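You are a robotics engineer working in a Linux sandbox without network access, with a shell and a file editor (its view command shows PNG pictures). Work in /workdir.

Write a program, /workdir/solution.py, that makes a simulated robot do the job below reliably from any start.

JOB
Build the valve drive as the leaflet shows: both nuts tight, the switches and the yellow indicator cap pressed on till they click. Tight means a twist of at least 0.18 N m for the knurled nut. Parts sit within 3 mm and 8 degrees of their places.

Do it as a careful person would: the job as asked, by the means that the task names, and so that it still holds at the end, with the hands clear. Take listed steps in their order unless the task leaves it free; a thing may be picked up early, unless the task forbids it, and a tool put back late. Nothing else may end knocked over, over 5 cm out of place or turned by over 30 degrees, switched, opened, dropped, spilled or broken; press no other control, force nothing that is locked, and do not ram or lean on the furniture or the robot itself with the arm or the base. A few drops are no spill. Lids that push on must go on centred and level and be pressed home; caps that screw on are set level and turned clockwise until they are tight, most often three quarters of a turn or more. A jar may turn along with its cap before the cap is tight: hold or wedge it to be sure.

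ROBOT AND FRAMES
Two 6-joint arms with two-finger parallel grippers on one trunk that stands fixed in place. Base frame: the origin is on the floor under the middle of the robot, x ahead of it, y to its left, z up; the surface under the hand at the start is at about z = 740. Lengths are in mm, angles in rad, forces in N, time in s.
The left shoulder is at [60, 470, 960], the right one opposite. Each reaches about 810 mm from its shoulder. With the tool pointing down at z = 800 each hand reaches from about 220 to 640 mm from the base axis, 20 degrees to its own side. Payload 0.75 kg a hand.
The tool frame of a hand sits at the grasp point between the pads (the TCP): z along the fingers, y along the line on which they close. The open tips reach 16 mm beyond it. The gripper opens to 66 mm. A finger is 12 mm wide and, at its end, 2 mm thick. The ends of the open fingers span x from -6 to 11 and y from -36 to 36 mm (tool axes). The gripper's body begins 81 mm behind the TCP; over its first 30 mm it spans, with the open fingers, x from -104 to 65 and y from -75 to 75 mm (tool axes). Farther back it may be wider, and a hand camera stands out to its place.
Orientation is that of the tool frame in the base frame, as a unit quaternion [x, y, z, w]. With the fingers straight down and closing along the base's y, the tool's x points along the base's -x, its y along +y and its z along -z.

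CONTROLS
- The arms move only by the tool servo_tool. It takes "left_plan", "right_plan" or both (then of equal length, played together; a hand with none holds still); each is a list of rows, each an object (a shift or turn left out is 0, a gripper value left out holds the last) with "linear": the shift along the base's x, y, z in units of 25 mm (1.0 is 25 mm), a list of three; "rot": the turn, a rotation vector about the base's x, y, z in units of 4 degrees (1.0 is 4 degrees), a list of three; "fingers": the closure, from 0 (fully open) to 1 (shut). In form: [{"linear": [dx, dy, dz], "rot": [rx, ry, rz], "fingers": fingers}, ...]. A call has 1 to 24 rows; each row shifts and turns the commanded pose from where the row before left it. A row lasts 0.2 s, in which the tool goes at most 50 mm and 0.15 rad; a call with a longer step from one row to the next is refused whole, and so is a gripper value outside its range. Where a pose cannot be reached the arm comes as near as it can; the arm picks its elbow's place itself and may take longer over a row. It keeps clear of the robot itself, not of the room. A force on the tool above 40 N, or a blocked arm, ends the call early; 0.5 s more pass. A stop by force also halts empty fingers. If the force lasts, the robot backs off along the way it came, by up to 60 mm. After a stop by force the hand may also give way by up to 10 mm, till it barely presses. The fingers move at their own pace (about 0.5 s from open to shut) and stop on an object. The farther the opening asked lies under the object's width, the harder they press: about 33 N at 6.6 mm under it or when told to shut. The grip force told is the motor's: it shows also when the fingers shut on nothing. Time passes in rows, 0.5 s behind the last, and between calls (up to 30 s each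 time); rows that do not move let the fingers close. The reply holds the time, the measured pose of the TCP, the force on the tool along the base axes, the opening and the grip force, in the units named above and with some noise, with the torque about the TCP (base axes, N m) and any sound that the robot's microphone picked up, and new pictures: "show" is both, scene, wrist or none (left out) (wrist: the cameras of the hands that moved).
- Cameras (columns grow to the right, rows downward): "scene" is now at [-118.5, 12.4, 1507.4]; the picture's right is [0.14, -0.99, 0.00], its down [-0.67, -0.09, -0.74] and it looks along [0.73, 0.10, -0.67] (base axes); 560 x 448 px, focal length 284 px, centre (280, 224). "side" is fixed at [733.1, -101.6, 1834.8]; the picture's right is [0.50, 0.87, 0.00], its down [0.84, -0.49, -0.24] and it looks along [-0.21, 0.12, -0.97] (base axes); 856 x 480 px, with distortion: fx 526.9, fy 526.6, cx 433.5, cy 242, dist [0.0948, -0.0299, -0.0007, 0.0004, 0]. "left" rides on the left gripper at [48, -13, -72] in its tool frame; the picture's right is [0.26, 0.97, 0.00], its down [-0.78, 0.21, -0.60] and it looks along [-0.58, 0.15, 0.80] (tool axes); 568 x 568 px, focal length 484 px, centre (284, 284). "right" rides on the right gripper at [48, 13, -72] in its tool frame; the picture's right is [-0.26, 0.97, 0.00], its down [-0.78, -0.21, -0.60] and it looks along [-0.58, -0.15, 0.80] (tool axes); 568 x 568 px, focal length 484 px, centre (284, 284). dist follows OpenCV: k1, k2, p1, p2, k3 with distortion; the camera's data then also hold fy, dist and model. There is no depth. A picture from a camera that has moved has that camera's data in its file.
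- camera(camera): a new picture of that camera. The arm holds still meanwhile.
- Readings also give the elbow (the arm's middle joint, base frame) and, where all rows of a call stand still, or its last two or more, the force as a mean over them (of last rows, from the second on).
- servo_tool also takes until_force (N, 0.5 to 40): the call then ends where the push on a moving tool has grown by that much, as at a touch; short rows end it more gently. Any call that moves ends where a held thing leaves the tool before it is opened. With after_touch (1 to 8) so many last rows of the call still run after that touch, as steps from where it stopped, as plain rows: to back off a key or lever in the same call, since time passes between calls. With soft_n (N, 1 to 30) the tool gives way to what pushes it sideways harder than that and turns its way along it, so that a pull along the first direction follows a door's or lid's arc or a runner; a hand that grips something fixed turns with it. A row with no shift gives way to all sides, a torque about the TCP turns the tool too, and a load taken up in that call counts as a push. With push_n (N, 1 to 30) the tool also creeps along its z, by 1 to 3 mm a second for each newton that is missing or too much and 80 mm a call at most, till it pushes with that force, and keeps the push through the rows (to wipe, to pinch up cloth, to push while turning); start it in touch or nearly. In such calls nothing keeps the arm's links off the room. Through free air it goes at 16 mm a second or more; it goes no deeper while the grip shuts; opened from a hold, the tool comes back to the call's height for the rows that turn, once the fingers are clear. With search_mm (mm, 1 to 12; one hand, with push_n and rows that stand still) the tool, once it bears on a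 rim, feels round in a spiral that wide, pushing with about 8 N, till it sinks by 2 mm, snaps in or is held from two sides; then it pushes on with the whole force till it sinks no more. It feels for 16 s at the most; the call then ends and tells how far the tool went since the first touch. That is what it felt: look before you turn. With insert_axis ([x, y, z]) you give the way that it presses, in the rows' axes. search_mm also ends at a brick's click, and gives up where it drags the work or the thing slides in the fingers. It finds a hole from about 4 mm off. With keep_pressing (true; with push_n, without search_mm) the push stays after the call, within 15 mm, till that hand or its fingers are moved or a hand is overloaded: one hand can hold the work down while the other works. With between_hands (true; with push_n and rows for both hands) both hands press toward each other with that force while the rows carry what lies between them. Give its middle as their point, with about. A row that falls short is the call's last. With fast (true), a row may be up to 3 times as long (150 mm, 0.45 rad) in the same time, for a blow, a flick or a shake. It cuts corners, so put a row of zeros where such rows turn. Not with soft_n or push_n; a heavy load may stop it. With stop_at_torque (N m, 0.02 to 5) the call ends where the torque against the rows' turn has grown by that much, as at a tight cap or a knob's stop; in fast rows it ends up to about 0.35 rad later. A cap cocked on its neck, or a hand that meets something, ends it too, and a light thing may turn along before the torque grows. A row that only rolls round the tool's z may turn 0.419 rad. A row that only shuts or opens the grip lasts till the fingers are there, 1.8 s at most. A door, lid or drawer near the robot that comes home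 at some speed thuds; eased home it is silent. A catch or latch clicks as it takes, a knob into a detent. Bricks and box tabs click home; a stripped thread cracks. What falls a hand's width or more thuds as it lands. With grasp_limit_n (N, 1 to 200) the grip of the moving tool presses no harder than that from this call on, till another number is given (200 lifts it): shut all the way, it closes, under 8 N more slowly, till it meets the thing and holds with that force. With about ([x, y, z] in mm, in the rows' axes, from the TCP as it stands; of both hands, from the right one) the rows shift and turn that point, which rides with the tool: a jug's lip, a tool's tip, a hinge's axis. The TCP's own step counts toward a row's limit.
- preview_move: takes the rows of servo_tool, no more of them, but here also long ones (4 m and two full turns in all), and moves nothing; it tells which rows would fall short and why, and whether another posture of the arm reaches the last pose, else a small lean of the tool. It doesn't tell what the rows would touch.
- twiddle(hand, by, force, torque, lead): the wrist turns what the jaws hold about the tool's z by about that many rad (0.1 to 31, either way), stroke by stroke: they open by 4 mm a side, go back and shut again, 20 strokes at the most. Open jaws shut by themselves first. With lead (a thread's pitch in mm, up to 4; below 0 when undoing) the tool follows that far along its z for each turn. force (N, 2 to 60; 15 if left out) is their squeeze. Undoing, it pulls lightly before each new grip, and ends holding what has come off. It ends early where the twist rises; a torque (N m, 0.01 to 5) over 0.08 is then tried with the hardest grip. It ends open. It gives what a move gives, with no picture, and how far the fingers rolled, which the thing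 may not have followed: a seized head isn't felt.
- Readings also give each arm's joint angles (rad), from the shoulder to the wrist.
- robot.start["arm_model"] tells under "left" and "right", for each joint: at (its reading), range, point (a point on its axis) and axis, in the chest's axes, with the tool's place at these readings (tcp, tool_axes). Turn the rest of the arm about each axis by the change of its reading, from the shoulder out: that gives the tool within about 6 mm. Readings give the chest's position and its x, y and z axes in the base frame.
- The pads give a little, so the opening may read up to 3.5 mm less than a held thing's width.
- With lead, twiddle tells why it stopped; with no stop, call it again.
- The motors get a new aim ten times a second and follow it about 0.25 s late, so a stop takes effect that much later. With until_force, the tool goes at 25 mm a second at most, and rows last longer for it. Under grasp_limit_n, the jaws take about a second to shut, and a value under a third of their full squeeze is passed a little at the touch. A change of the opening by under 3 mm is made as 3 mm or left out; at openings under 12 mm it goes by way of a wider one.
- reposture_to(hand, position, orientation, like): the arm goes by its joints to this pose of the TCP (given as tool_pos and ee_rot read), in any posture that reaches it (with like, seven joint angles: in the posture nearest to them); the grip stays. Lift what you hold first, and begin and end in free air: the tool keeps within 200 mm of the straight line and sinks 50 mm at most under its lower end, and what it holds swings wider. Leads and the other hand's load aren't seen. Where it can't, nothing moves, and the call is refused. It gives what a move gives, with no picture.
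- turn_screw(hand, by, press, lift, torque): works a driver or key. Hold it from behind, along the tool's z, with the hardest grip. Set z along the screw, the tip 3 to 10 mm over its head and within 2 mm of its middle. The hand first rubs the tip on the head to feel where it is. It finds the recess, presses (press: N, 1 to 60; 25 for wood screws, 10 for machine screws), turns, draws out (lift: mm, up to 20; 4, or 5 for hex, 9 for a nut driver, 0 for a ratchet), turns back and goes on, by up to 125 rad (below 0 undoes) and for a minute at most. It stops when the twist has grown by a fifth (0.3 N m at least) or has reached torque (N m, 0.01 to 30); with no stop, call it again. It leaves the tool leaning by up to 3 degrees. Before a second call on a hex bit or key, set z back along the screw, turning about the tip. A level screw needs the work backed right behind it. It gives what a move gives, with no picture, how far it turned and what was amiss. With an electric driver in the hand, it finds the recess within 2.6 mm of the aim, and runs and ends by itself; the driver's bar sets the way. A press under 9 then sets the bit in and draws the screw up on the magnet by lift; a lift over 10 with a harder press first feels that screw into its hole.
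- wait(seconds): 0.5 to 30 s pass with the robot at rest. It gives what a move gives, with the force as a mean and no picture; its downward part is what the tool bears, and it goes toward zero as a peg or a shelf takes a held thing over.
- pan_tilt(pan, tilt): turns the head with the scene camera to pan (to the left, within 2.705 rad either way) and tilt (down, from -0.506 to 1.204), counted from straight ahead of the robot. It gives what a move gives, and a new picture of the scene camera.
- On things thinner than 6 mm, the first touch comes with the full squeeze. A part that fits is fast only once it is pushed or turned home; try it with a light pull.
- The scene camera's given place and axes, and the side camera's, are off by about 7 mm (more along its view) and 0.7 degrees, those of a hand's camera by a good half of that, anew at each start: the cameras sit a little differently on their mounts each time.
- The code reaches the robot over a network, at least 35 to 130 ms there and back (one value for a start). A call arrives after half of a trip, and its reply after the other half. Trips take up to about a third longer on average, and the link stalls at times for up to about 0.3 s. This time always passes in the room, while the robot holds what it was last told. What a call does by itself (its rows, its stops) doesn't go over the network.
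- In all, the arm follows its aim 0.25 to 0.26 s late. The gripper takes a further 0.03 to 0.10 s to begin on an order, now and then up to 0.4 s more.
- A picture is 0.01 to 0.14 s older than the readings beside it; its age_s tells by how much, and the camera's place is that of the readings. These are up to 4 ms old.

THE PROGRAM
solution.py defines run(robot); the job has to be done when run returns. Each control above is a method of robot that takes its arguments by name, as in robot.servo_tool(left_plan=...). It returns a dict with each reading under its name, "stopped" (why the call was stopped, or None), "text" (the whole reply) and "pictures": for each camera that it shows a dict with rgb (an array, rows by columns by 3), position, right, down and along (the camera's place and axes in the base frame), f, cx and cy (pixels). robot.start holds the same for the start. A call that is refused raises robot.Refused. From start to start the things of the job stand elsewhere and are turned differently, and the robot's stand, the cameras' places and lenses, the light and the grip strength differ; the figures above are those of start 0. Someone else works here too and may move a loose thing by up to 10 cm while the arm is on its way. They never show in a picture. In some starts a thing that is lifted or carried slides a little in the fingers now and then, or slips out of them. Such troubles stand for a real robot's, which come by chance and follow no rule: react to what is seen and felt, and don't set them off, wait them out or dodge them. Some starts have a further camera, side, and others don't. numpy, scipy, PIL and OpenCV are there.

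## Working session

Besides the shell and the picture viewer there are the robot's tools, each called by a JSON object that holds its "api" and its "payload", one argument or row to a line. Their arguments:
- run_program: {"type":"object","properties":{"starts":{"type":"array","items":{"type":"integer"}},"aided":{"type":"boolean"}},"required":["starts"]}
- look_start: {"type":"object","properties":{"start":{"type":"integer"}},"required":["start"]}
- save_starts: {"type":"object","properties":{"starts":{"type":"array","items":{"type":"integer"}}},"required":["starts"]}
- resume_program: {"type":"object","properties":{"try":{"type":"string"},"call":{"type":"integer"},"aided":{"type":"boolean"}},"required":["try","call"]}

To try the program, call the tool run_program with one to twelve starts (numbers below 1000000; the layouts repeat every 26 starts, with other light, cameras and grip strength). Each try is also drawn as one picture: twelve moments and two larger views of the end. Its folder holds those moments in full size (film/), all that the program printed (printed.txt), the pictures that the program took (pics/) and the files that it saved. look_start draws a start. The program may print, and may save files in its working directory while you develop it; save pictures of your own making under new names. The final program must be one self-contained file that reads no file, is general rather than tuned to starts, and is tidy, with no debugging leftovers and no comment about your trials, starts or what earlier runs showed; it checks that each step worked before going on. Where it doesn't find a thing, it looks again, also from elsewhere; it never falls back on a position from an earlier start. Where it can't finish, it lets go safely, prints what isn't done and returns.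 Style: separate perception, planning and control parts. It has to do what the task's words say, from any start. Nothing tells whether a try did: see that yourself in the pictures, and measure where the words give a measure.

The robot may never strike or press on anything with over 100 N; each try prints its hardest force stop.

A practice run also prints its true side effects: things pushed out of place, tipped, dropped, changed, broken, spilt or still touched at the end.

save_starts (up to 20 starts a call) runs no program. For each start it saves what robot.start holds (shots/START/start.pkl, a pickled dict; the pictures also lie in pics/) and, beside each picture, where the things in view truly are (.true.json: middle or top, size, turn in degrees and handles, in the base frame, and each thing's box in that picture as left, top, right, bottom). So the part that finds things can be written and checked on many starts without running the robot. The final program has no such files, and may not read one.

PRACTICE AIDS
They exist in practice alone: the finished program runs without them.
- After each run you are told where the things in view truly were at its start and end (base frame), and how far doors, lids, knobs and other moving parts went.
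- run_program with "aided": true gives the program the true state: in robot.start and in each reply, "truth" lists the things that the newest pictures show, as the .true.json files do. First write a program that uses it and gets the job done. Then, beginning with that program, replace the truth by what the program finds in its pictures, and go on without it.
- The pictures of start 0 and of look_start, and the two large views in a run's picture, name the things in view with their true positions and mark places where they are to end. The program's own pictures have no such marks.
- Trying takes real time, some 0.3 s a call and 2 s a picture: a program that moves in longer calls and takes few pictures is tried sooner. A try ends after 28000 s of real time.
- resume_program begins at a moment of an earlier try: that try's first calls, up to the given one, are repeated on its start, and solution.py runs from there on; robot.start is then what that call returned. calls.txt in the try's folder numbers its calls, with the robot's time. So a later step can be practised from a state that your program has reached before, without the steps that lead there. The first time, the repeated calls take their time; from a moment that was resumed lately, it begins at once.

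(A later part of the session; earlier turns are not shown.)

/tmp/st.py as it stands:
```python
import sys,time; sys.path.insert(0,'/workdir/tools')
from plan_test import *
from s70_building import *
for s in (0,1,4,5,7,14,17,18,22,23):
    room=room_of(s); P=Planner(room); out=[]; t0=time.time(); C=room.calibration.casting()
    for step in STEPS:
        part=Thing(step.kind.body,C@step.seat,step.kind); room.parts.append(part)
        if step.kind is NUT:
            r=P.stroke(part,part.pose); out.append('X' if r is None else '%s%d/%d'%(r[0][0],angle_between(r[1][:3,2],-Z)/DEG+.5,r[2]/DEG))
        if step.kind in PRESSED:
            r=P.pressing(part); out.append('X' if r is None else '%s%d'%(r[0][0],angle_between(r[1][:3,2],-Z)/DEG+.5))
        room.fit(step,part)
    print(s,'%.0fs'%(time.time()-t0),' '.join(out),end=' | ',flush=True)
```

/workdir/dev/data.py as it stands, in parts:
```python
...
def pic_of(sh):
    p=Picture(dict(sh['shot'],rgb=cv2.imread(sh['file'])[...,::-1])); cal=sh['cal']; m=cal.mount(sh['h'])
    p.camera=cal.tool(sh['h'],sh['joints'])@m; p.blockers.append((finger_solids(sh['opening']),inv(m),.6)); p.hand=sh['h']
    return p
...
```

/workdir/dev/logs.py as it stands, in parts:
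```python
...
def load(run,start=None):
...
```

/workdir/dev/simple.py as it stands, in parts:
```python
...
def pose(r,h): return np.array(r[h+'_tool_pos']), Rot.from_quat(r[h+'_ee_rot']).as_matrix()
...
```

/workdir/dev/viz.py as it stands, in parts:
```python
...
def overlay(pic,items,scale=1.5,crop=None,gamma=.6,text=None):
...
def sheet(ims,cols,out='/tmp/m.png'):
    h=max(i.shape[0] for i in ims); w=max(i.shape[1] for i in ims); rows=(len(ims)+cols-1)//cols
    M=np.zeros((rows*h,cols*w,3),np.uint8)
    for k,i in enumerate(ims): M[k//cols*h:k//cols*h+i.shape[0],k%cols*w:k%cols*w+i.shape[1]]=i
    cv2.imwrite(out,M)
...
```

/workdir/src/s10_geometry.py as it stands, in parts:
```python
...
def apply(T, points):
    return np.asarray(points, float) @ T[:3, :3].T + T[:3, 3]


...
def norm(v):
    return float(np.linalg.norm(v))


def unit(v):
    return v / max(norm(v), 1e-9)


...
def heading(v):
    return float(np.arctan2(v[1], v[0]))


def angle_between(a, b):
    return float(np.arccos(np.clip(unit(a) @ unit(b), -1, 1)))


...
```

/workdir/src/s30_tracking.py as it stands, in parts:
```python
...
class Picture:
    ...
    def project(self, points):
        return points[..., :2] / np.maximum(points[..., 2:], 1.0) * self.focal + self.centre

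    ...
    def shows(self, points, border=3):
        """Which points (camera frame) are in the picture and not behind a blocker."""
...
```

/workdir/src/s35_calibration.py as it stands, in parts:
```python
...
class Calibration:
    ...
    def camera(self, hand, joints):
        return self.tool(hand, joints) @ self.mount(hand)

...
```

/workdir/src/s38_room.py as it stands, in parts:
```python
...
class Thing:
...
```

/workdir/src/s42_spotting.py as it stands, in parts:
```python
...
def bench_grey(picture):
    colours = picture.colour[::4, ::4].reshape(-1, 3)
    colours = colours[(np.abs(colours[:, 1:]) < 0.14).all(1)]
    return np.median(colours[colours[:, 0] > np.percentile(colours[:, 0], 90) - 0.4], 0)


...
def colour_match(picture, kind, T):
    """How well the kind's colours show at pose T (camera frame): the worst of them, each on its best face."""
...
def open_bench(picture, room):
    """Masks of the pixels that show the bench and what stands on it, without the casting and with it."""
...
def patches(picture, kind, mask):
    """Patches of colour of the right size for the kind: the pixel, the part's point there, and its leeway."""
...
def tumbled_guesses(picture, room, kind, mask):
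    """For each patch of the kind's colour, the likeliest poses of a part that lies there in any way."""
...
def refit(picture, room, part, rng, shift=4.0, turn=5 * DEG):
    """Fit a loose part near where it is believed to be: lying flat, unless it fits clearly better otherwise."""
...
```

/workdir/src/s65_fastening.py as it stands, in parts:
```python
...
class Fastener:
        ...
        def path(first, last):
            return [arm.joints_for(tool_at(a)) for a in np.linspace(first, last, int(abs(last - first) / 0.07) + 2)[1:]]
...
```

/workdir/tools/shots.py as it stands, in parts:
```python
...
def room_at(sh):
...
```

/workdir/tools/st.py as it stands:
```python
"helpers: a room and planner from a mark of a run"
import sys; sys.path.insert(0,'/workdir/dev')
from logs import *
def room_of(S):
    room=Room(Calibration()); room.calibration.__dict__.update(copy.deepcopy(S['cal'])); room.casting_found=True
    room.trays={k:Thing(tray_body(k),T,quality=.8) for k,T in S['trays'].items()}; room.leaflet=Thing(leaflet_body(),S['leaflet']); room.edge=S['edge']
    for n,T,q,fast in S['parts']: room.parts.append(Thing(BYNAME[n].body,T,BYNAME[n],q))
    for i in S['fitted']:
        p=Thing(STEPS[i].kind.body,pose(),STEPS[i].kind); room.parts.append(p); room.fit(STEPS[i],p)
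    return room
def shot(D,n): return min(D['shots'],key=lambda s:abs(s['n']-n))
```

```bash
cd /workdir; python3 - <<'E'
import sys; sys.path.insert(0,'/workdir/tools')
from st import *
D=load(31,146)
last=None
for c in D['calls']:
    tr=c['r'].get('truth') or c.get('truth')
    if tr:
        for t in tr:
            if 'wheel' in t['name']:
                s=(t['centre'],t['tilt'],t['yaw'])
                if s!=last: print(c['n'],c['name'],t['centre'],t['tilt'],t['yaw'],t['foot_top_z'])
                last=s; ln=c['n']
    if c['n'] in (100,107,110,122,123,124): print('   at',c['n'],'last seen',ln)
c=[c for c in D['calls'] if c['n']==123][0]
print(c['kw']); print(c['r'])
E
grep -n "^12[2-4]" runs/031_start146/calls.txt | cut -c1-300
```

```text
1 reposture_to [633.0, 368.0, 774.0] 0 172.0 [740.0, 809.0]
   at 100 last seen 100
   at 107 last seen 107
   at 110 last seen 110
   at 122 last seen 122
123 servo_tool [674.0, 415.0, 760.0] 112 125.0 [716.0, 803.0]
   at 123 last seen 123
124 camera [671.0, 412.0, 759.0] 116 123.0 [714.0, 803.0]
   at 124 last seen 124
{'left_plan': [{'linear': [0.4389883432723195, 0.536273493502257, -0.03691621378517084], 'rot': [-0.051526328409573684, 0.12130330811752084, 1.9688273724028034], 'fingers': 0.0}, {'linear': [0.4238684270271915, 0.5516719180005571, -0.02787485626020043], 'rot': [-0.059261941601982455, 0.12069308326313612, 1.9790596248228443]}, {'linear': [0.4072608769984981, 0.5647651822149328, -0.02788198212012958], 'rot': [-0.06388238311486086, 0.1204343089215733, 1.9789316260462568]}, {'linear': [0.39027255650398274, 0.5773395586175206, -0.0278890475354865], 'rot': [-0.06853494031602686, 0.12000503709892194, 1.9788020270528446]}, {'linear': [0.3729656896709412, 0.5893552041991438, -0.02789603492649803], 'rot': [-0.07320106950412276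, 0.11940411550050192, 1.9786712605997643]}, {'linear': [0.355118302090691, 0.6009572511268868, -0.02790303819869223], 'rot': [-0.0779378520128307, 0.11862076494257245, 1.978537454461835]}, {'linear': [0.3371261118350185, 0.6118903600411499, -0.027909909063241686], 'rot': [-0.08263836461129374, 0.11766960472748692, 1.9784034905511]}, {'linear': [0.31858669126042516, 0.6223986196028, -0.02791680765291403], 'rot': [-0.08740536888813269, 0.11652662620674711, 1.9782662636676518]}, {'linear': [0.2998750239172023, 0.6322643495051716, -0.027923599644091156], 'rot': [-0.09213994003646661, 0.1152121221965896, 1.978128380443329]}, {'linear': [0.2808030415551457, 0.6415924902903624, -0.027930361043868288], 'rot': [-0.09688750297592937, 0.11371043924210772, 1.977988424881046]}, {'linear': [0.2613891615589364, 0.6503660237405279, -0.027937089937022392], 'rot': [-0.10164060429898784, 0.11202029449188303, 1.977846316096102]}, {'linear': [0.2418596146300206, 0.6584883136499298, -0.027943715359579072], 'rot': [-0.1063415651615157, 0.11015907646858802, 1.9777036837654656]}, {'linear': [0.22180737214931923, 0.6661203698421491, -0.027950380068991764], 'rot': [-0.11108537154333716, 0.10808555639824305, 1.9775573107112816]}, {'linear': [0.20179466708522795, 0.6730475368619477, -0.027956903259932914], 'rot': [-0.11573647534425265, 0.10585551213145399, 1.9774111746472318]}, {'linear': [0.18137479695261846, 0.6794291716636736, -0.02796343763091045], 'rot': [-0.12039589036306203, 0.1034170706709328, 1.9772619882297426]}, {'linear': [0.1608417258272948, 0.6851662717561203, -0.027969893973750003], 'rot': [-0.12499361283758721, 0.10080297664523995, 1.9771116606001211]}, {'linear': [0.14014961638180012, 0.6902768593503606, -0.027976293641127085], 'rot': [-0.12953707508238219, 0.0980055994574973, 1.9769598350606365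]}, {'linear': [0.28122455342931973, 0.08729307697681633, -1.4709289661548155], 'rot': [-0.015707841834937578, 0.016528910139903128, 0.3811595482090912]}, {'linear': [0.0, 0.0, 0.0], 'rot': [0.0, 0.0, 0.0]}, {'linear': [0.0, 0.0, 0.0], 'rot': [0.0, 0.0, 0.0]}, {'linear': [0.0, 0.0, 0.0], 'rot': [0.0, 0.0, 0.0]}]}
{'stopped': None, 'text': "time_s: 184.7\nleft_tool_pos: [638.0, 381.2, 836.7]\nleft_ee_rot: [0.094, 0.995, -0.03, 0.032]\nleft_force: [-6.4, 0.8, 1.9]\nleft_mean force: [-5.02, 1.04, 2.23]\nleft_wrist_torque: [0.03, 0.19, -0.01]\nleft_gripper_width: 66.0\nleft_gripper_force: 0.0\nleft_joint angles: [0.133, 0.934, 0.0, 0.822, 0.059, 1.319, -0.07]\nleft_elbow: [334.0, 433.0, 1090.9]\nright_tool_pos: [301.5, -475.8, 1009.7]\nright_ee_rot: [-0.032, 0.999, 0.01, 0.017]\nright_force: [-0.6, -0.7, 0.3]\nright_mean force: [0.06, -0.1, -0.3]\nright_wrist_torque: [0.02, 0.01, 0.0]\nright_gripper_width: 66.0\nright_gripper_force: 0.0\nright_joint angles: [-0.042, -0.394, 0.0, 2.136, 0.023, 1.368, -0.112]\nright_elbow: [-0.0, -467.0, 1260.0]\nleft joints allow a turn about the tool's z of: [2.967, -2.967]\nchest position: [-0.2, 0.2, 959.9]\nchest axes: [[1.0, 0.0, 0.0], [0.0, 1.0, 0.0], [0.0, 0.0, 1.0]]\nhead pan, tilt: [-0.002, 0.752]", 'time_s': 184.7, 'left_tool_pos': [638.0, 381.2, 836.7], 'left_ee_rot': [0.094, 0.995, -0.03, 0.032], 'left_force': [-6.4, 0.8, 1.9], 'left_mean force': [-5.02, 1.04, 2.23], 'left_wrist_torque': [0.03, 0.19, -0.01], 'left_gripper_width': 66.0, 'left_gripper_force': 0.0, 'left_joint angles': [0.133, 0.934, 0.0, 0.822, 0.059, 1.319, -0.07], 'left_elbow': [334.0, 433.0, 1090.9], 'right_tool_pos': [301.5, -475.8, 1009.7], 'right_ee_rot': [-0.032, 0.999, 0.01, 0.017], 'right_force': [-0.6, -0.7, 0.3], 'right_mean force': [0.06, -0.1, -0.3], 'right_wrist_torque':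 [0.02, 0.01, 0.0], 'right_gripper_width': 66.0, 'right_gripper_force': 0.0, 'right_joint angles': [-0.042, -0.394, 0.0, 2.136, 0.023, 1.368, -0.112], 'right_elbow': [-0.0, -467.0, 1260.0], "left joints allow a turn about the tool's z of": [2.967, -2.967], 'chest position': [-0.2, 0.2, 959.9], 'chest axes': [[1.0, 0.0, 0.0], [0.0, 1.0, 0.0], [0.0, 0.0, 1.0]], 'head pan, tilt': [-0.002, 0.752], 'truth': [{'name': 'valve drive casting', 'centre': [526.0, 113.0, 788.0], 'size': [250.0, 110.0, 95.0], 'yaw': 164.0, 'tilt': 0, 'foot_top_z': [740.0, 835.0]}, {'name': 'drive motor', 'centre': [579.0, 97.0, 778.0], 'size': [28.0, 28.0, 29.0], 'yaw': 23.0, 'tilt': 0, 'foot_top_z': [764.0, 793.0]}, {'name': 'small gear', 'centre': [558.0, 103.0, 793.0], 'size': [29.0, 29.0, 15.0], 'yaw': -110.0, 'tilt': 0, 'foot_top_z': [785.0, 800.0]}, {'name': 'medium gear', 'centre': [535.0, 110.0, 800.0], 'size': [35.0, 35.0, 15.0], 'yaw': 148.0, 'tilt': 1, 'foot_top_z': [792.0, 808.0]}, {'name': 'large gear', 'centre': [509.0, 117.0, 807.0], 'size': [41.0, 41.0, 15.0], 'yaw': 51.0, 'tilt': 1, 'foot_top_z': [799.0, 815.0]}, {'name': 'output wheel', 'centre': [674.0, 415.0, 760.0], 'size': [47.0, 47.0, 69.0], 'yaw': 125.0, 'tilt': 112, 'foot_top_z': [716.0, 803.0]}, {'name': 'top plate', 'centre': [604.0, -246.0, 760.0], 'size': [220.0, 52.0, 13.0], 'yaw': 88.0, 'tilt': 5, 'foot_top_z': [743.0, 776.0]}, {'name': 'spacer sleeve', 'centre': [522.0, 425.0, 771.0], 'size': [18.0, 18.0, 52.0], 'yaw': -34.0, 'tilt': 0, 'foot_top_z': [745.0, 797.0]}, {'name': 'switch cam', 'centre': [561.0, -142.0, 749.0], 'size': [23.0, 27.0, 9.0], 'yaw': 152.0, 'tilt': 0, 'foot_top_z': [745.0, 754.0]}, {'name': 'spacer sleeve', 'centre': [565.0, 316.0, 771.0], 'size': [18.0, 18.0, 52.0], 'yaw': 175.0, 'tilt': 0, 'foot_top_z':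 [745.0, 797.0]}, {'name': 'switch cam', 'centre': [509.0, -58.0, 749.0], 'size': [23.0, 27.0, 9.0], 'yaw': 56.0, 'tilt': 0, 'foot_top_z': [745.0, 754.0]}, {'name': 'knurled nut', 'centre': [554.0, -54.0, 752.0], 'size': [26.0, 26.0, 14.0], 'yaw': 82.0, 'tilt': 0, 'foot_top_z': [745.0, 759.0]}, {'name': 'limit switch', 'centre': [357.0, -125.0, 746.0], 'size': [28.0, 12.0, 19.0], 'yaw': 124.0, 'tilt': 90, 'foot_top_z': [740.0, 752.0]}, {'name': 'knurled nut', 'centre': [399.0, -73.0, 749.0], 'size': [26.0, 26.0, 14.0], 'yaw': 10.0, 'tilt': 27, 'foot_top_z': [736.0, 763.0]}, {'name': 'limit switch', 'centre': [428.0, -221.0, 751.0], 'size': [28.0, 12.0, 19.0], 'yaw': 104.0, 'tilt': 90, 'foot_top_z': [745.0, 757.0]}, {'name': 'indicator cap', 'centre': [542.0, -234.0, 752.0], 'size': [26.0, 26.0, 15.0], 'yaw': 138.0, 'tilt': 0, 'foot_top_z': [745.0, 760.0]}]}
122:122 179.0 s camera
123:123 184.7 s servo_tool
124:124 184.9 s camera
```

```bash
cd /workdir; cat src/s50_arm.py
```

```text
from s45_planning import *  # LINK

# =====================================================================================
# Control: one arm, moved in spite of its friction and sag
# =====================================================================================

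ROW_TURN = 0.14          # the most that a plain row turns the tool


def log(*a):  # LINK
    pass  # LINK


class Setback(Exception):
    """A move did not go as planned, and its step has to be taken up anew."""


class Arm:
    """Turns true poses into servo rows, and learns how far each joint lags its command."""

    def __init__(self, robot, hand, planner):
        self.robot, self.hand, self.planner = robot, hand, planner
        self.room, self.calibration = planner.room, planner.room.calibration
        self.other = None
        self.bias = np.zeros((2, 6))               # what lag_of misses, for falling and for rising angles
        self.held, self.width = None, 0.0
        self.gripped = self.in_hand = None         # its pose in the tool frame, as gripped and as last seen
        self.stopped, self.clicked = None, False
        self.mountings = []                        # how far from its nominal place the robot reports the camera
        self.read(robot.start)
        self.anchor()

    def read(self, reply):
        hand = self.hand
        self.reading = pose(reply[hand + "_tool_pos"], Rotation.from_quat(reply[hand + "_ee_rot"]).as_matrix())
        self.joints = inverse(hand, self.reading)
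        self.opening = float(reply[hand + "_gripper_width"])
        self.force = np.array(reply[hand + "_force"], float)
        self.torque = np.array(reply[hand + "_wrist_torque"], float)

    def anchor(self):
        """The robot has set the commanded pose itself, to about where the arm is."""
        self.command, self.synced = forward(self.hand, self.joints + self.lead(self.joints, 0)), False

    def take(self, reply):
        self.stopped = reply["stopped"] or ("out of reach" if "out of reach" in reply["text"] else None)
        self.clicked |= any(sound in str(reply.get("heard")) for sound in ("snap", "click"))
        for arm in (self, self.other):
            arm.read(reply)
            if self.stopped:
                arm.anchor()
        part = self.held
        if part:
            part.pose = self.tool @ self.in_hand
            if self.opening < self.width - 5:
                self.held = None
                self.room.lose(part)
                raise Setback("the %s slipped out of the fingers" % part.kind.name)

    @property
    def tool(self):
        return self.calibration.tool(self.hand, self.joints)

    def joints_for(self, T):
        return inverse(self.hand, T) - self.calibration.offsets(self.hand)

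    def sync(self):
        """Make the command known again after the robot has changed it. Only in free air."""
        if self.synced:
            return
        goal = forward(self.hand, self.joints + self.lead(self.joints, 0))
        try:
            reply = self.robot.reposture_to(hand=self.hand, position=goal[:3, 3].tolist(),
                                            orientation=Rotation.from_matrix(goal[:3, :3]).as_quat().tolist(),
                                            like=np.insert(self.joints, 2, 0.0).tolist())
        except self.robot.Refused:
            log("sync refused")  # LINK
            return
        self.command, self.synced = goal, True
        self.other.anchor()
        self.take(reply)

    def play(self, commands, opening=None, **options):
        """Send one row for each commanded pose; False if the robot stopped early."""
        for first in range(0, len(commands), 24):
            rows = []
            for command in commands[first:first + 24]:
                step = gap(command, self.command)
                rows.append({"linear": (step[:3] / 25).tolist(), "rot": (step[3:] / (4 * DEG)).tolist()})
                self.command = command
            if opening is not None and first == 0:
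                rows[0]["fingers"] = float(np.clip(1 - opening / FULL_OPENING, 0, 1))
            try:
                self.take(self.robot.servo_tool(**{self.hand + "_plan": rows}, **options))
            except self.robot.Refused as refusal:
                self.anchor()
                raise Setback("the robot refused a move: %s" % refusal) from None
            if self.stopped:
                return False
        return True

    def grip(self, opening):
        return self.play([self.command], opening)

    def spaced(self, joint_path, stride, swing=ROW_TURN):
        """Commanded poses along a path of commanded joint angles, at most a stride and a swing apart."""
        fine = [self.command]
        joint_path = [inverse(self.hand, self.command)] + list(joint_path)
        for a, b in zip(joint_path, joint_path[1:]):
            count = int(np.abs(b - a).max() / 0.02) + 1
            fine += [forward(self.hand, a + (b - a) * (i + 1) / count) for i in range(count)]
        steps = np.array([gap(b, a) for a, b in zip(fine, fine[1:])])
        way = np.r_[0, np.cumsum(np.maximum(np.linalg.norm(steps[:, :3], axis=1) / stride,
                                            np.linalg.norm(steps[:, 3:], axis=1) / swing) + 1e-9)]
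        commands = []
        for mark in np.linspace(0, way[-1], int(way[-1]) + 2)[1:]:
            i = min(np.searchsorted(way, mark) - 1, len(steps) - 1)
            commands.append(nudged(fine[i], steps[i] * (mark - way[i]) / (way[i + 1] - way[i])))
        return commands

    def lead(self, joints, sense):
        """Command minus angle of joints that are moving in this sense (-1 to 1)."""
        sag, friction = lag_of(joints)
        return sag + self.bias.mean(0) + sense * (friction + (self.bias[1] - self.bias[0]) / 2)

    def leaning(self):
        """In which sense the command is now drawing each joint, as a share of its friction."""
        sag, friction = lag_of(self.joints)
        return (inverse(self.hand, self.command) - self.joints - sag - self.bias.mean(0)) / friction

    def led(self, joint_path):
        """The commands that take the joints along the path, each led by its lag; and how each moved last."""
        resting = np.clip(self.leaning(), -0.8, 0.8)
        reached, commands, sense = self.joints.copy(), [], np.zeros(6)
        for joints in joint_path:
            sense = np.where(np.abs(joints - reached) > 1e-3, np.sign(joints - reached), sense)
            moving = (np.abs(joints - reached) > 1e-3) | ((joints - reached) * sense > 0)
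            reached = np.where(moving, joints, reached)
            commands.append(reached + self.lead(reached, np.where(sense != 0, sense, resting)))
        return commands, sense

    def follow(self, joint_path, stride=45.0, opening=None, free=True, swing=ROW_TURN, rest=0, **options):
        """Move through joint angles. In free air, the error at the end teaches the lag."""
        before = self.joints
        commands, sense = self.led(joint_path)
        commands = self.spaced(commands, stride, swing)
        last = gap(commands[-1], ([self.command] + commands)[-2])
        rest = max(rest, int(np.searchsorted([5, 14, 25], max(norm(last[:3]), 200 * norm(last[3:])))))
        if swing > ROW_TURN:
            options["fast"] = True
        if not self.play(commands + commands[-1:] * rest, opening, **options):
            return False
        if free:
            short = sense * (joint_path[-1] - self.joints) > 0
            slid = short | (sense * (self.joints - before) > 2e-3) | ((sense != 0) & (len(joint_path) > 1))
            surprise = slid * (inverse(self.hand, self.command) - self.joints - self.lead(self.joints, sense))
            shares = 0.65 + 0.35 * np.outer([-1, 1], sense)
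            self.bias = 0.98 * self.bias + 0.3 * shares * np.clip(surprise, -0.008, 0.008)
            stray = forward(self.hand, self.joints, True)[1][:, :5] @ surprise[:5]
            if norm(stray[:3]) > 11 or norm(stray[3:]) > 0.04:
                log("surprise", surprise * 1e3, stray[:3])  # LINK
                self.synced = False
            if norm(stray[:3]) > 45 or norm(stray[3:]) > 0.25:
                self.anchor()
                return False
        return True

    def give(self, joints, force, point):
        """How far the soft joints yield when a point of the tool exerts a force (room's axes)."""
        T, J = forward(self.hand, joints + self.calibration.offsets(self.hand), True)
        return J.T @ np.r_[force, np.cross(T[:3, :3] @ point, force)] / STIFFNESS

    def push(self, force, point, at=None, stride=8.0):
        """Press a point of the tool against what it touches, at this tool pose."""
        joints = self.joints if at is None else self.joints_for(at)
        give = self.give(joints, force, point)
        goal = joints + give + self.lead(joints, np.clip(give / lag_of(joints)[1] * 3, -1, 1))
        commands = self.spaced([goal], stride)
        return self.play(commands + commands[-1:])

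    def rub(self, tools, forces):
        """Go through tool poses, about one a row, while the fingertips press with these forces."""
        path = [self.joints_for(T) for T in tools]
        commands = [self.command]
        for joints, led, force in zip(path, self.led(path)[0], forces):
            start = commands[-1]
            step = gap(forward(self.hand, led + self.give(joints, force, TIP)), start)
            count = int(max(norm(step[:3]) / 45, norm(step[3:]) / ROW_TURN)) + 1
            commands += [nudged(start, step * (i + 1) / count) for i in range(count)]
        return self.play(commands[1:])

    def straight(self, goal):
        """Joint angles along the straight way to a pose."""
        start = self.tool
        step = gap(goal, start)
        count = int(max(norm(step[:3]) / 8, norm(step[3:]) / 0.08)) + 1
        return [self.joints_for(nudged(start, step * (i + 1) / count)) for i in range(count)]

    def move(self, goal, stride=25.0, opening=None, free=True):
        return self.follow(self.straight(goal), stride, opening, free)

    def skin(self, opening):
        """Points on the gripper and on what it holds (tool frame)."""
        points = list(gripper_points(self.hand, round(opening)))
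        if self.held:
            points.append(apply(self.in_hand, np.vstack([self.held.corners, self.held.body.points[::3]])))
        return np.vstack(points)

    def travel(self, goal, opening=None):
        """Go to a pose over everything that is in the way. After a stop in free air, go on slowly."""
        stride, arrived = 45.0, 0
        while arrived < 2:
            self.sync()
            skin = self.skin(max(self.opening, opening or 0))
            path = self.planner.route(self.hand, self.joints, self.joints_for(goal), skin, self.held)
            if path is None:
                raise Setback("no free way for the %s hand" % self.hand)
            if self.follow(path, stride, opening):
                arrived += 1 + self.synced
            elif stride > 20 and self.room.clearance(apply(self.tool, skin), self.held).min() > 18:
                log("stopped in free air", self.force, self.stopped or "")  # LINK
                stride = 20.0
            else:
                self.planner.shunned.append((self.hand, goal))
                raise Setback("the %s hand was stopped on its way" % self.hand)

    def settle(self, goal, point=TIP, side=0.7, height=1.5, turn=1.0 * DEG, tries=2):
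        """Bring a point of the tool onto its place under goal, by the joints that stick least."""
        scale = 1 / np.array([side, side, height, turn, turn, turn])
        for attempt in range(tries + 1):
            T, J = forward(self.hand, self.joints + self.calibration.offsets(self.hand), True)
            J[:3] -= skew(T[:3, :3] @ point) @ J[3:]
            error = np.r_[apply(goal, point) - apply(T, point), gap(goal, T)[3:]] * scale
            if max(norm(error[:2]), abs(error[2]), norm(error[3:])) < 1:
                return True
            if attempt == tries:
                return False
            lead = self.leaning()
            options = []
            for used in ([0, 3, 4, 5], [0, 2, 3, 4, 5], [0, 1, 3, 4, 5], [0, 1, 2, 3, 4, 5]):
                A = J[:, used] * scale[:, None]
                change = np.zeros(6)
                change[used] = np.linalg.solve(A.T @ A + np.eye(len(used)) / 0.05 ** 2, A.T @ error)
                reversals = (change * lead < 0) @ [0, 0.9, 0.35, 0, 0, 0]
                options.append((norm(error - (J @ change) * scale) + reversals + 0.1 * len(used), change))
            if not self.follow([self.joints + cheapest(options)]):
                return False

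    def picture(self):
        """A new picture of this hand's camera, placed by the calibration."""
        picture = Picture(self.robot.camera(camera=self.hand)["pictures"][self.hand])
        self.mountings.append(gap(inv(self.reading) @ picture.reading, nominal_mount(self.hand)))
        reported = nudged(nominal_mount(self.hand), np.median(self.mountings[-25:], 0))
        self.joints = inverse(self.hand, picture.reading @ inv(reported))
        picture.hand, picture.joints = self.hand, self.joints
        self.calibration.drift(self.hand, self.joints)
        mount = self.calibration.mount(self.hand)
        picture.camera = self.tool @ mount
        picture.blockers.append((finger_solids(self.opening), inv(mount), 0.6))
        return picture


def both_arms(robot, planner):
    left, right = (Arm(robot, hand, planner) for hand in HANDS)
    left.other, right.other = right, left
    return {"left": left, "right": right}
```

```bash
cd /workdir; cat > /tmp/w.py <<'E'
import sys; sys.path.insert(0,'/workdir/tools')
from st import *
from shots import room_at
D=load(31,146); rng=np.random.default_rng(0)
greys=[bench_grey(pic_of(s)) for s in [s for s in D['shots'] if s['h']=='left'][1:6]]
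ims=[]
for sh in D['shots']:
    if sh['n']<124 or sh['h']!='left': continue
    p=pic_of(sh); p.grey=np.median(greys,0); room=room_at(sh); room.parts=[q for q in room.parts if q.kind is not WHEEL]
    c=apply(inv(p.camera),np.array([[672,418,759.]]))
    if not p.shows(c).all(): continue
    bench,anywhere=open_bench(p,room)
    px=p.project(c)[0]
    print(sh['n'],'px',px.round(),'patches',[(a.round()) for a,_,_ in patches(p,WHEEL,anywhere)])
    items=[]
    for poses in tumbled_guesses(p,room,WHEEL,anywhere):
        for T in poses:
            fit=refit(p,room,Thing(WHEEL.body,T,WHEEL),rng,2.5,12*DEG); part=Thing(WHEEL.body,p.camera@fit.pose,WHEEL)
            if norm(part.middle-[672,418,759])<40:
                print('    guess tilt %.0f -> tilt %.0f head %.0f'%(angle_between(T[:3,2],Z)/DEG,angle_between(part.pose[:3,2],Z)/DEG,heading(part.pose[:3,2])/DEG),part.middle,'agr %.2f'%fit.agreement,'col %.2f'%colour_match(p,WHEEL,fit.pose),'edge',abs(fit.pose[:3,2]@unit(apply(fit.pose,WHEEL.centre))).round(2))
                items.append((WHEEL.body,fit.pose,(0,0,255)))
    ims.append(overlay(p,items[:1],0.8,text=str(sh['n'])))
sheet(ims[:12],4)
print([np.round(angle_between(l[:3,2],Z)/DEG) for l in WHEEL.lies])
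E
python3 /tmp/w.py
```

```text
124 px [402. 215.] patches [array([384., 214.])]
    guess tilt 55 -> tilt 52 head -147 [671.7 410.2 751.3] agr 0.50 col 0.98 edge 0.93
    guess tilt 90 -> tilt 112 head -131 [674.  414.  755.3] agr 0.79 col 1.00 edge 0.17
    guess tilt 116 -> tilt 114 head 136 [662.1 417.1 761. ] agr 0.36 col 0.63 edge 0.2
128 px [345. 258.] patches [array([335., 249.])]
    guess tilt 90 -> tilt 118 head -130 [668.8 409.9 760.4] agr 0.84 col 1.00 edge 0.0
    guess tilt 55 -> tilt 54 head -147 [660.  400.7 756.8] agr 0.45 col 0.61 edge 0.89
    guess tilt 116 -> tilt 114 head 127 [668.1 417.6 761.5] agr 0.25 col 0.34 edge 0.21
130 px [562. 227.] patches [array([44., 52.]), array([548., 220.])]
    guess tilt 90 -> tilt 116 head -130 [666.9 408.1 761.5] agr 0.82 col 1.00 edge 0.24
    guess tilt 116 -> tilt 116 head 46 [672.3 413.7 761.1] agr 0.33 col 0.45 edge 0.91
    guess tilt 116 -> tilt 116 head 125 [669.7 411.5 763.8] agr 0.52 col 0.82 edge 0.43
132 px [140. 213.] patches [array([136., 211.])]
    guess tilt 55 -> tilt 64 head 49 [679.1 418.7 761.9] agr 0.73 col 1.00 edge 0.18
    guess tilt 90 -> tilt 71 head -61 [675.4 407.1 760.2] agr 0.58 col 0.74 edge 0.06
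    guess tilt 55 -> tilt 52 head -159 [661.5 412.8 766. ] agr 0.39 col 0.59 edge 0.84
134 px [153. 356.] patches [array([152., 348.])]
    guess tilt 90 -> tilt 115 head -131 [661.5 412.4 766.2] agr 0.79 col 1.00 edge 0.04
    guess tilt 90 -> tilt 64 head -54 [658.8 410.6 783.9] agr 0.73 col 0.91 edge 0.03
    guess tilt 55 -> tilt 78 head -151 [662.7 409.9 761.3] agr 0.41 col 0.69 edge 0.63
138 px [378. 208.] patches [array([370., 210.]), array([305., 129.])]
    guess tilt 55 -> tilt 52 head -154 [661.9 405.5 766.1] agr 0.36 col 0.60 edge 0.84
    guess tilt 55 -> tilt 76 head -47 [673.3 411.7 766.2] agr 0.78 col 0.83 edge 0.0
    guess tilt 28 -> tilt 52 head -159 [661.8 405.1 766.5] agr 0.35 col 0.59 edge 0.85
142 px [338. 404.] patches [array([331., 397.])]
    guess tilt 90 -> tilt 116 head -130 [664.2 409.  764.1] agr 0.72 col 1.00 edge 0.16
    guess tilt 90 -> tilt 74 head -56 [670.5 406.6 767.2] agr 0.56 col 0.68 edge 0.02
    guess tilt 55 -> tilt 52 head -159 [658.  401.9 760.3] agr 0.46 col 0.71 edge 0.97
146 px [105. 372.] patches [array([101., 364.])]
    guess tilt 90 -> tilt 114 head -131 [665.7 411.8 760.2] agr 0.85 col 0.96 edge 0.02
    guess tilt 90 -> tilt 76 head -50 [674.3 412.7 767.8] agr 0.28 col 0.38 edge 0.31
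148 px [120. 477.] patches [array([116., 471.])]
    guess tilt 90 -> tilt 116 head -130 [665.5 410.5 761.9] agr 0.79 col 1.00 edge 0.12
    guess tilt 90 -> tilt 84 head 32 [668.  413.8 763.5] agr 0.49 col 0.81 edge 0.54
    guess tilt 55 -> tilt 52 head 178 [656.3 408.7 765.9] agr 0.29 col 0.56 edge 1.0
152 px [341. 287.] patches [array([332., 283.])]
    guess tilt 90 -> tilt 116 head -130 [668.1 409.7 761.1] agr 0.90 col 0.99 edge 0.0
    guess tilt 55 -> tilt 52 head -64 [668.1 405.1 766.1] agr 0.31 col 0.51 edge 0.52
    guess tilt 55 -> tilt 52 head -150 [655.2 398.5 766. ] agr 0.29 col 0.46 edge 0.9
154 px [113. 243.] patches [array([107., 243.])]
    guess tilt 55 -> tilt 53 head 56 [676.  418.5 766. ] agr 0.54 col 0.97 edge 0.44
    guess tilt 55 -> tilt 69 head -172 [664.8 409.5 767.4] agr 0.50 col 0.76 edge 0.69
    guess tilt 90 -> tilt 67 head -53 [667.4 411.1 777.5] agr 0.77 col 0.85 edge 0.03
160 px [353. 544.] patches [array([ 28., 427.]), array([351., 541.]), array([244.,  73.])]
206 px [457. 342.] patches [array([ 74., 401.]), array([ 50., 426.]), array([ 14., 442.]), array([443., 341.])]
    guess tilt 90 -> tilt 116 head -130 [656.9 412.  770.5] agr 0.84 col 1.00 edge 0.06
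    guess tilt 90 -> tilt 116 head 125 [650.6 415.9 773.6] agr 0.62 col 0.65 edge 0.03
    guess tilt 90 -> tilt 67 head -54 [669.5 410.6 771.3] agr 0.74 col 1.00 edge 0.03
210 px [245. 419.] patches [array([240., 415.])]
    guess tilt 90 -> tilt 116 head -131 [670.  410.7 757. ] agr 0.81 col 1.00 edge 0.11
    guess tilt 55 -> tilt 70 head 46 [667.1 419.  763.2] agr 0.72 col 0.85 edge 0.0
    guess tilt 28 -> tilt 46 head -71 [668.1 414.4 772. ] agr 0.42 col 0.58 edge 0.2
212 px [318. 496.] patches [array([312., 490.])]
    guess tilt 90 -> tilt 118 head -128 [654.3 414.4 772.1] agr 0.79 col 0.81 edge 0.01
    guess tilt 28 -> tilt 53 head -68 [666.5 408.  766.5] agr 0.67 col 0.84 edge 0.02
    guess tilt 150 -> tilt 116 head 95 [646.3 418.3 772.8] agr 0.23 col 0.44 edge 0.07
216 px [399. 242.] patches [array([388., 241.]), array([ 14., 388.])]
    guess tilt 90 -> tilt 112 head -132 [665.8 408.9 763.2] agr 0.78 col 1.00 edge 0.02
    guess tilt 55 -> tilt 52 head -152 [658.1 403.3 766. ] agr 0.39 col 0.68 edge 0.86
    guess tilt 90 -> tilt 74 head -49 [672.3 410.5 771.3] agr 0.70 col 0.78 edge 0.02
218 px [181. 321.] patches [array([175., 323.])]
    guess tilt 116 -> tilt 115 head -132 [667.1 412.3 761.2] agr 0.63 col 0.99 edge 0.31
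    guess tilt 55 -> tilt 53 head 56 [675.9 419.4 766. ] agr 0.51 col 0.97 edge 0.51
    guess tilt 55 -> tilt 80 head -155 [664.2 416.  768.8] agr 0.62 col 0.93 edge 0.41
222 px [ 18. 420.] patches [array([ 20., 414.])]
    guess tilt 90 -> tilt 113 head -148 [660.3 415.3 770.3] agr 0.83 col 1.00 edge 0.03
    guess tilt 55 -> tilt 63 head 22 [668.3 414.5 755.2] agr 0.62 col 0.85 edge 0.0
    guess tilt 116 -> tilt 116 head -132 [663.9 413.7 766.2] agr 0.75 col 1.00 edge 0.25
[np.float64(52.0), np.float64(116.0)]
```

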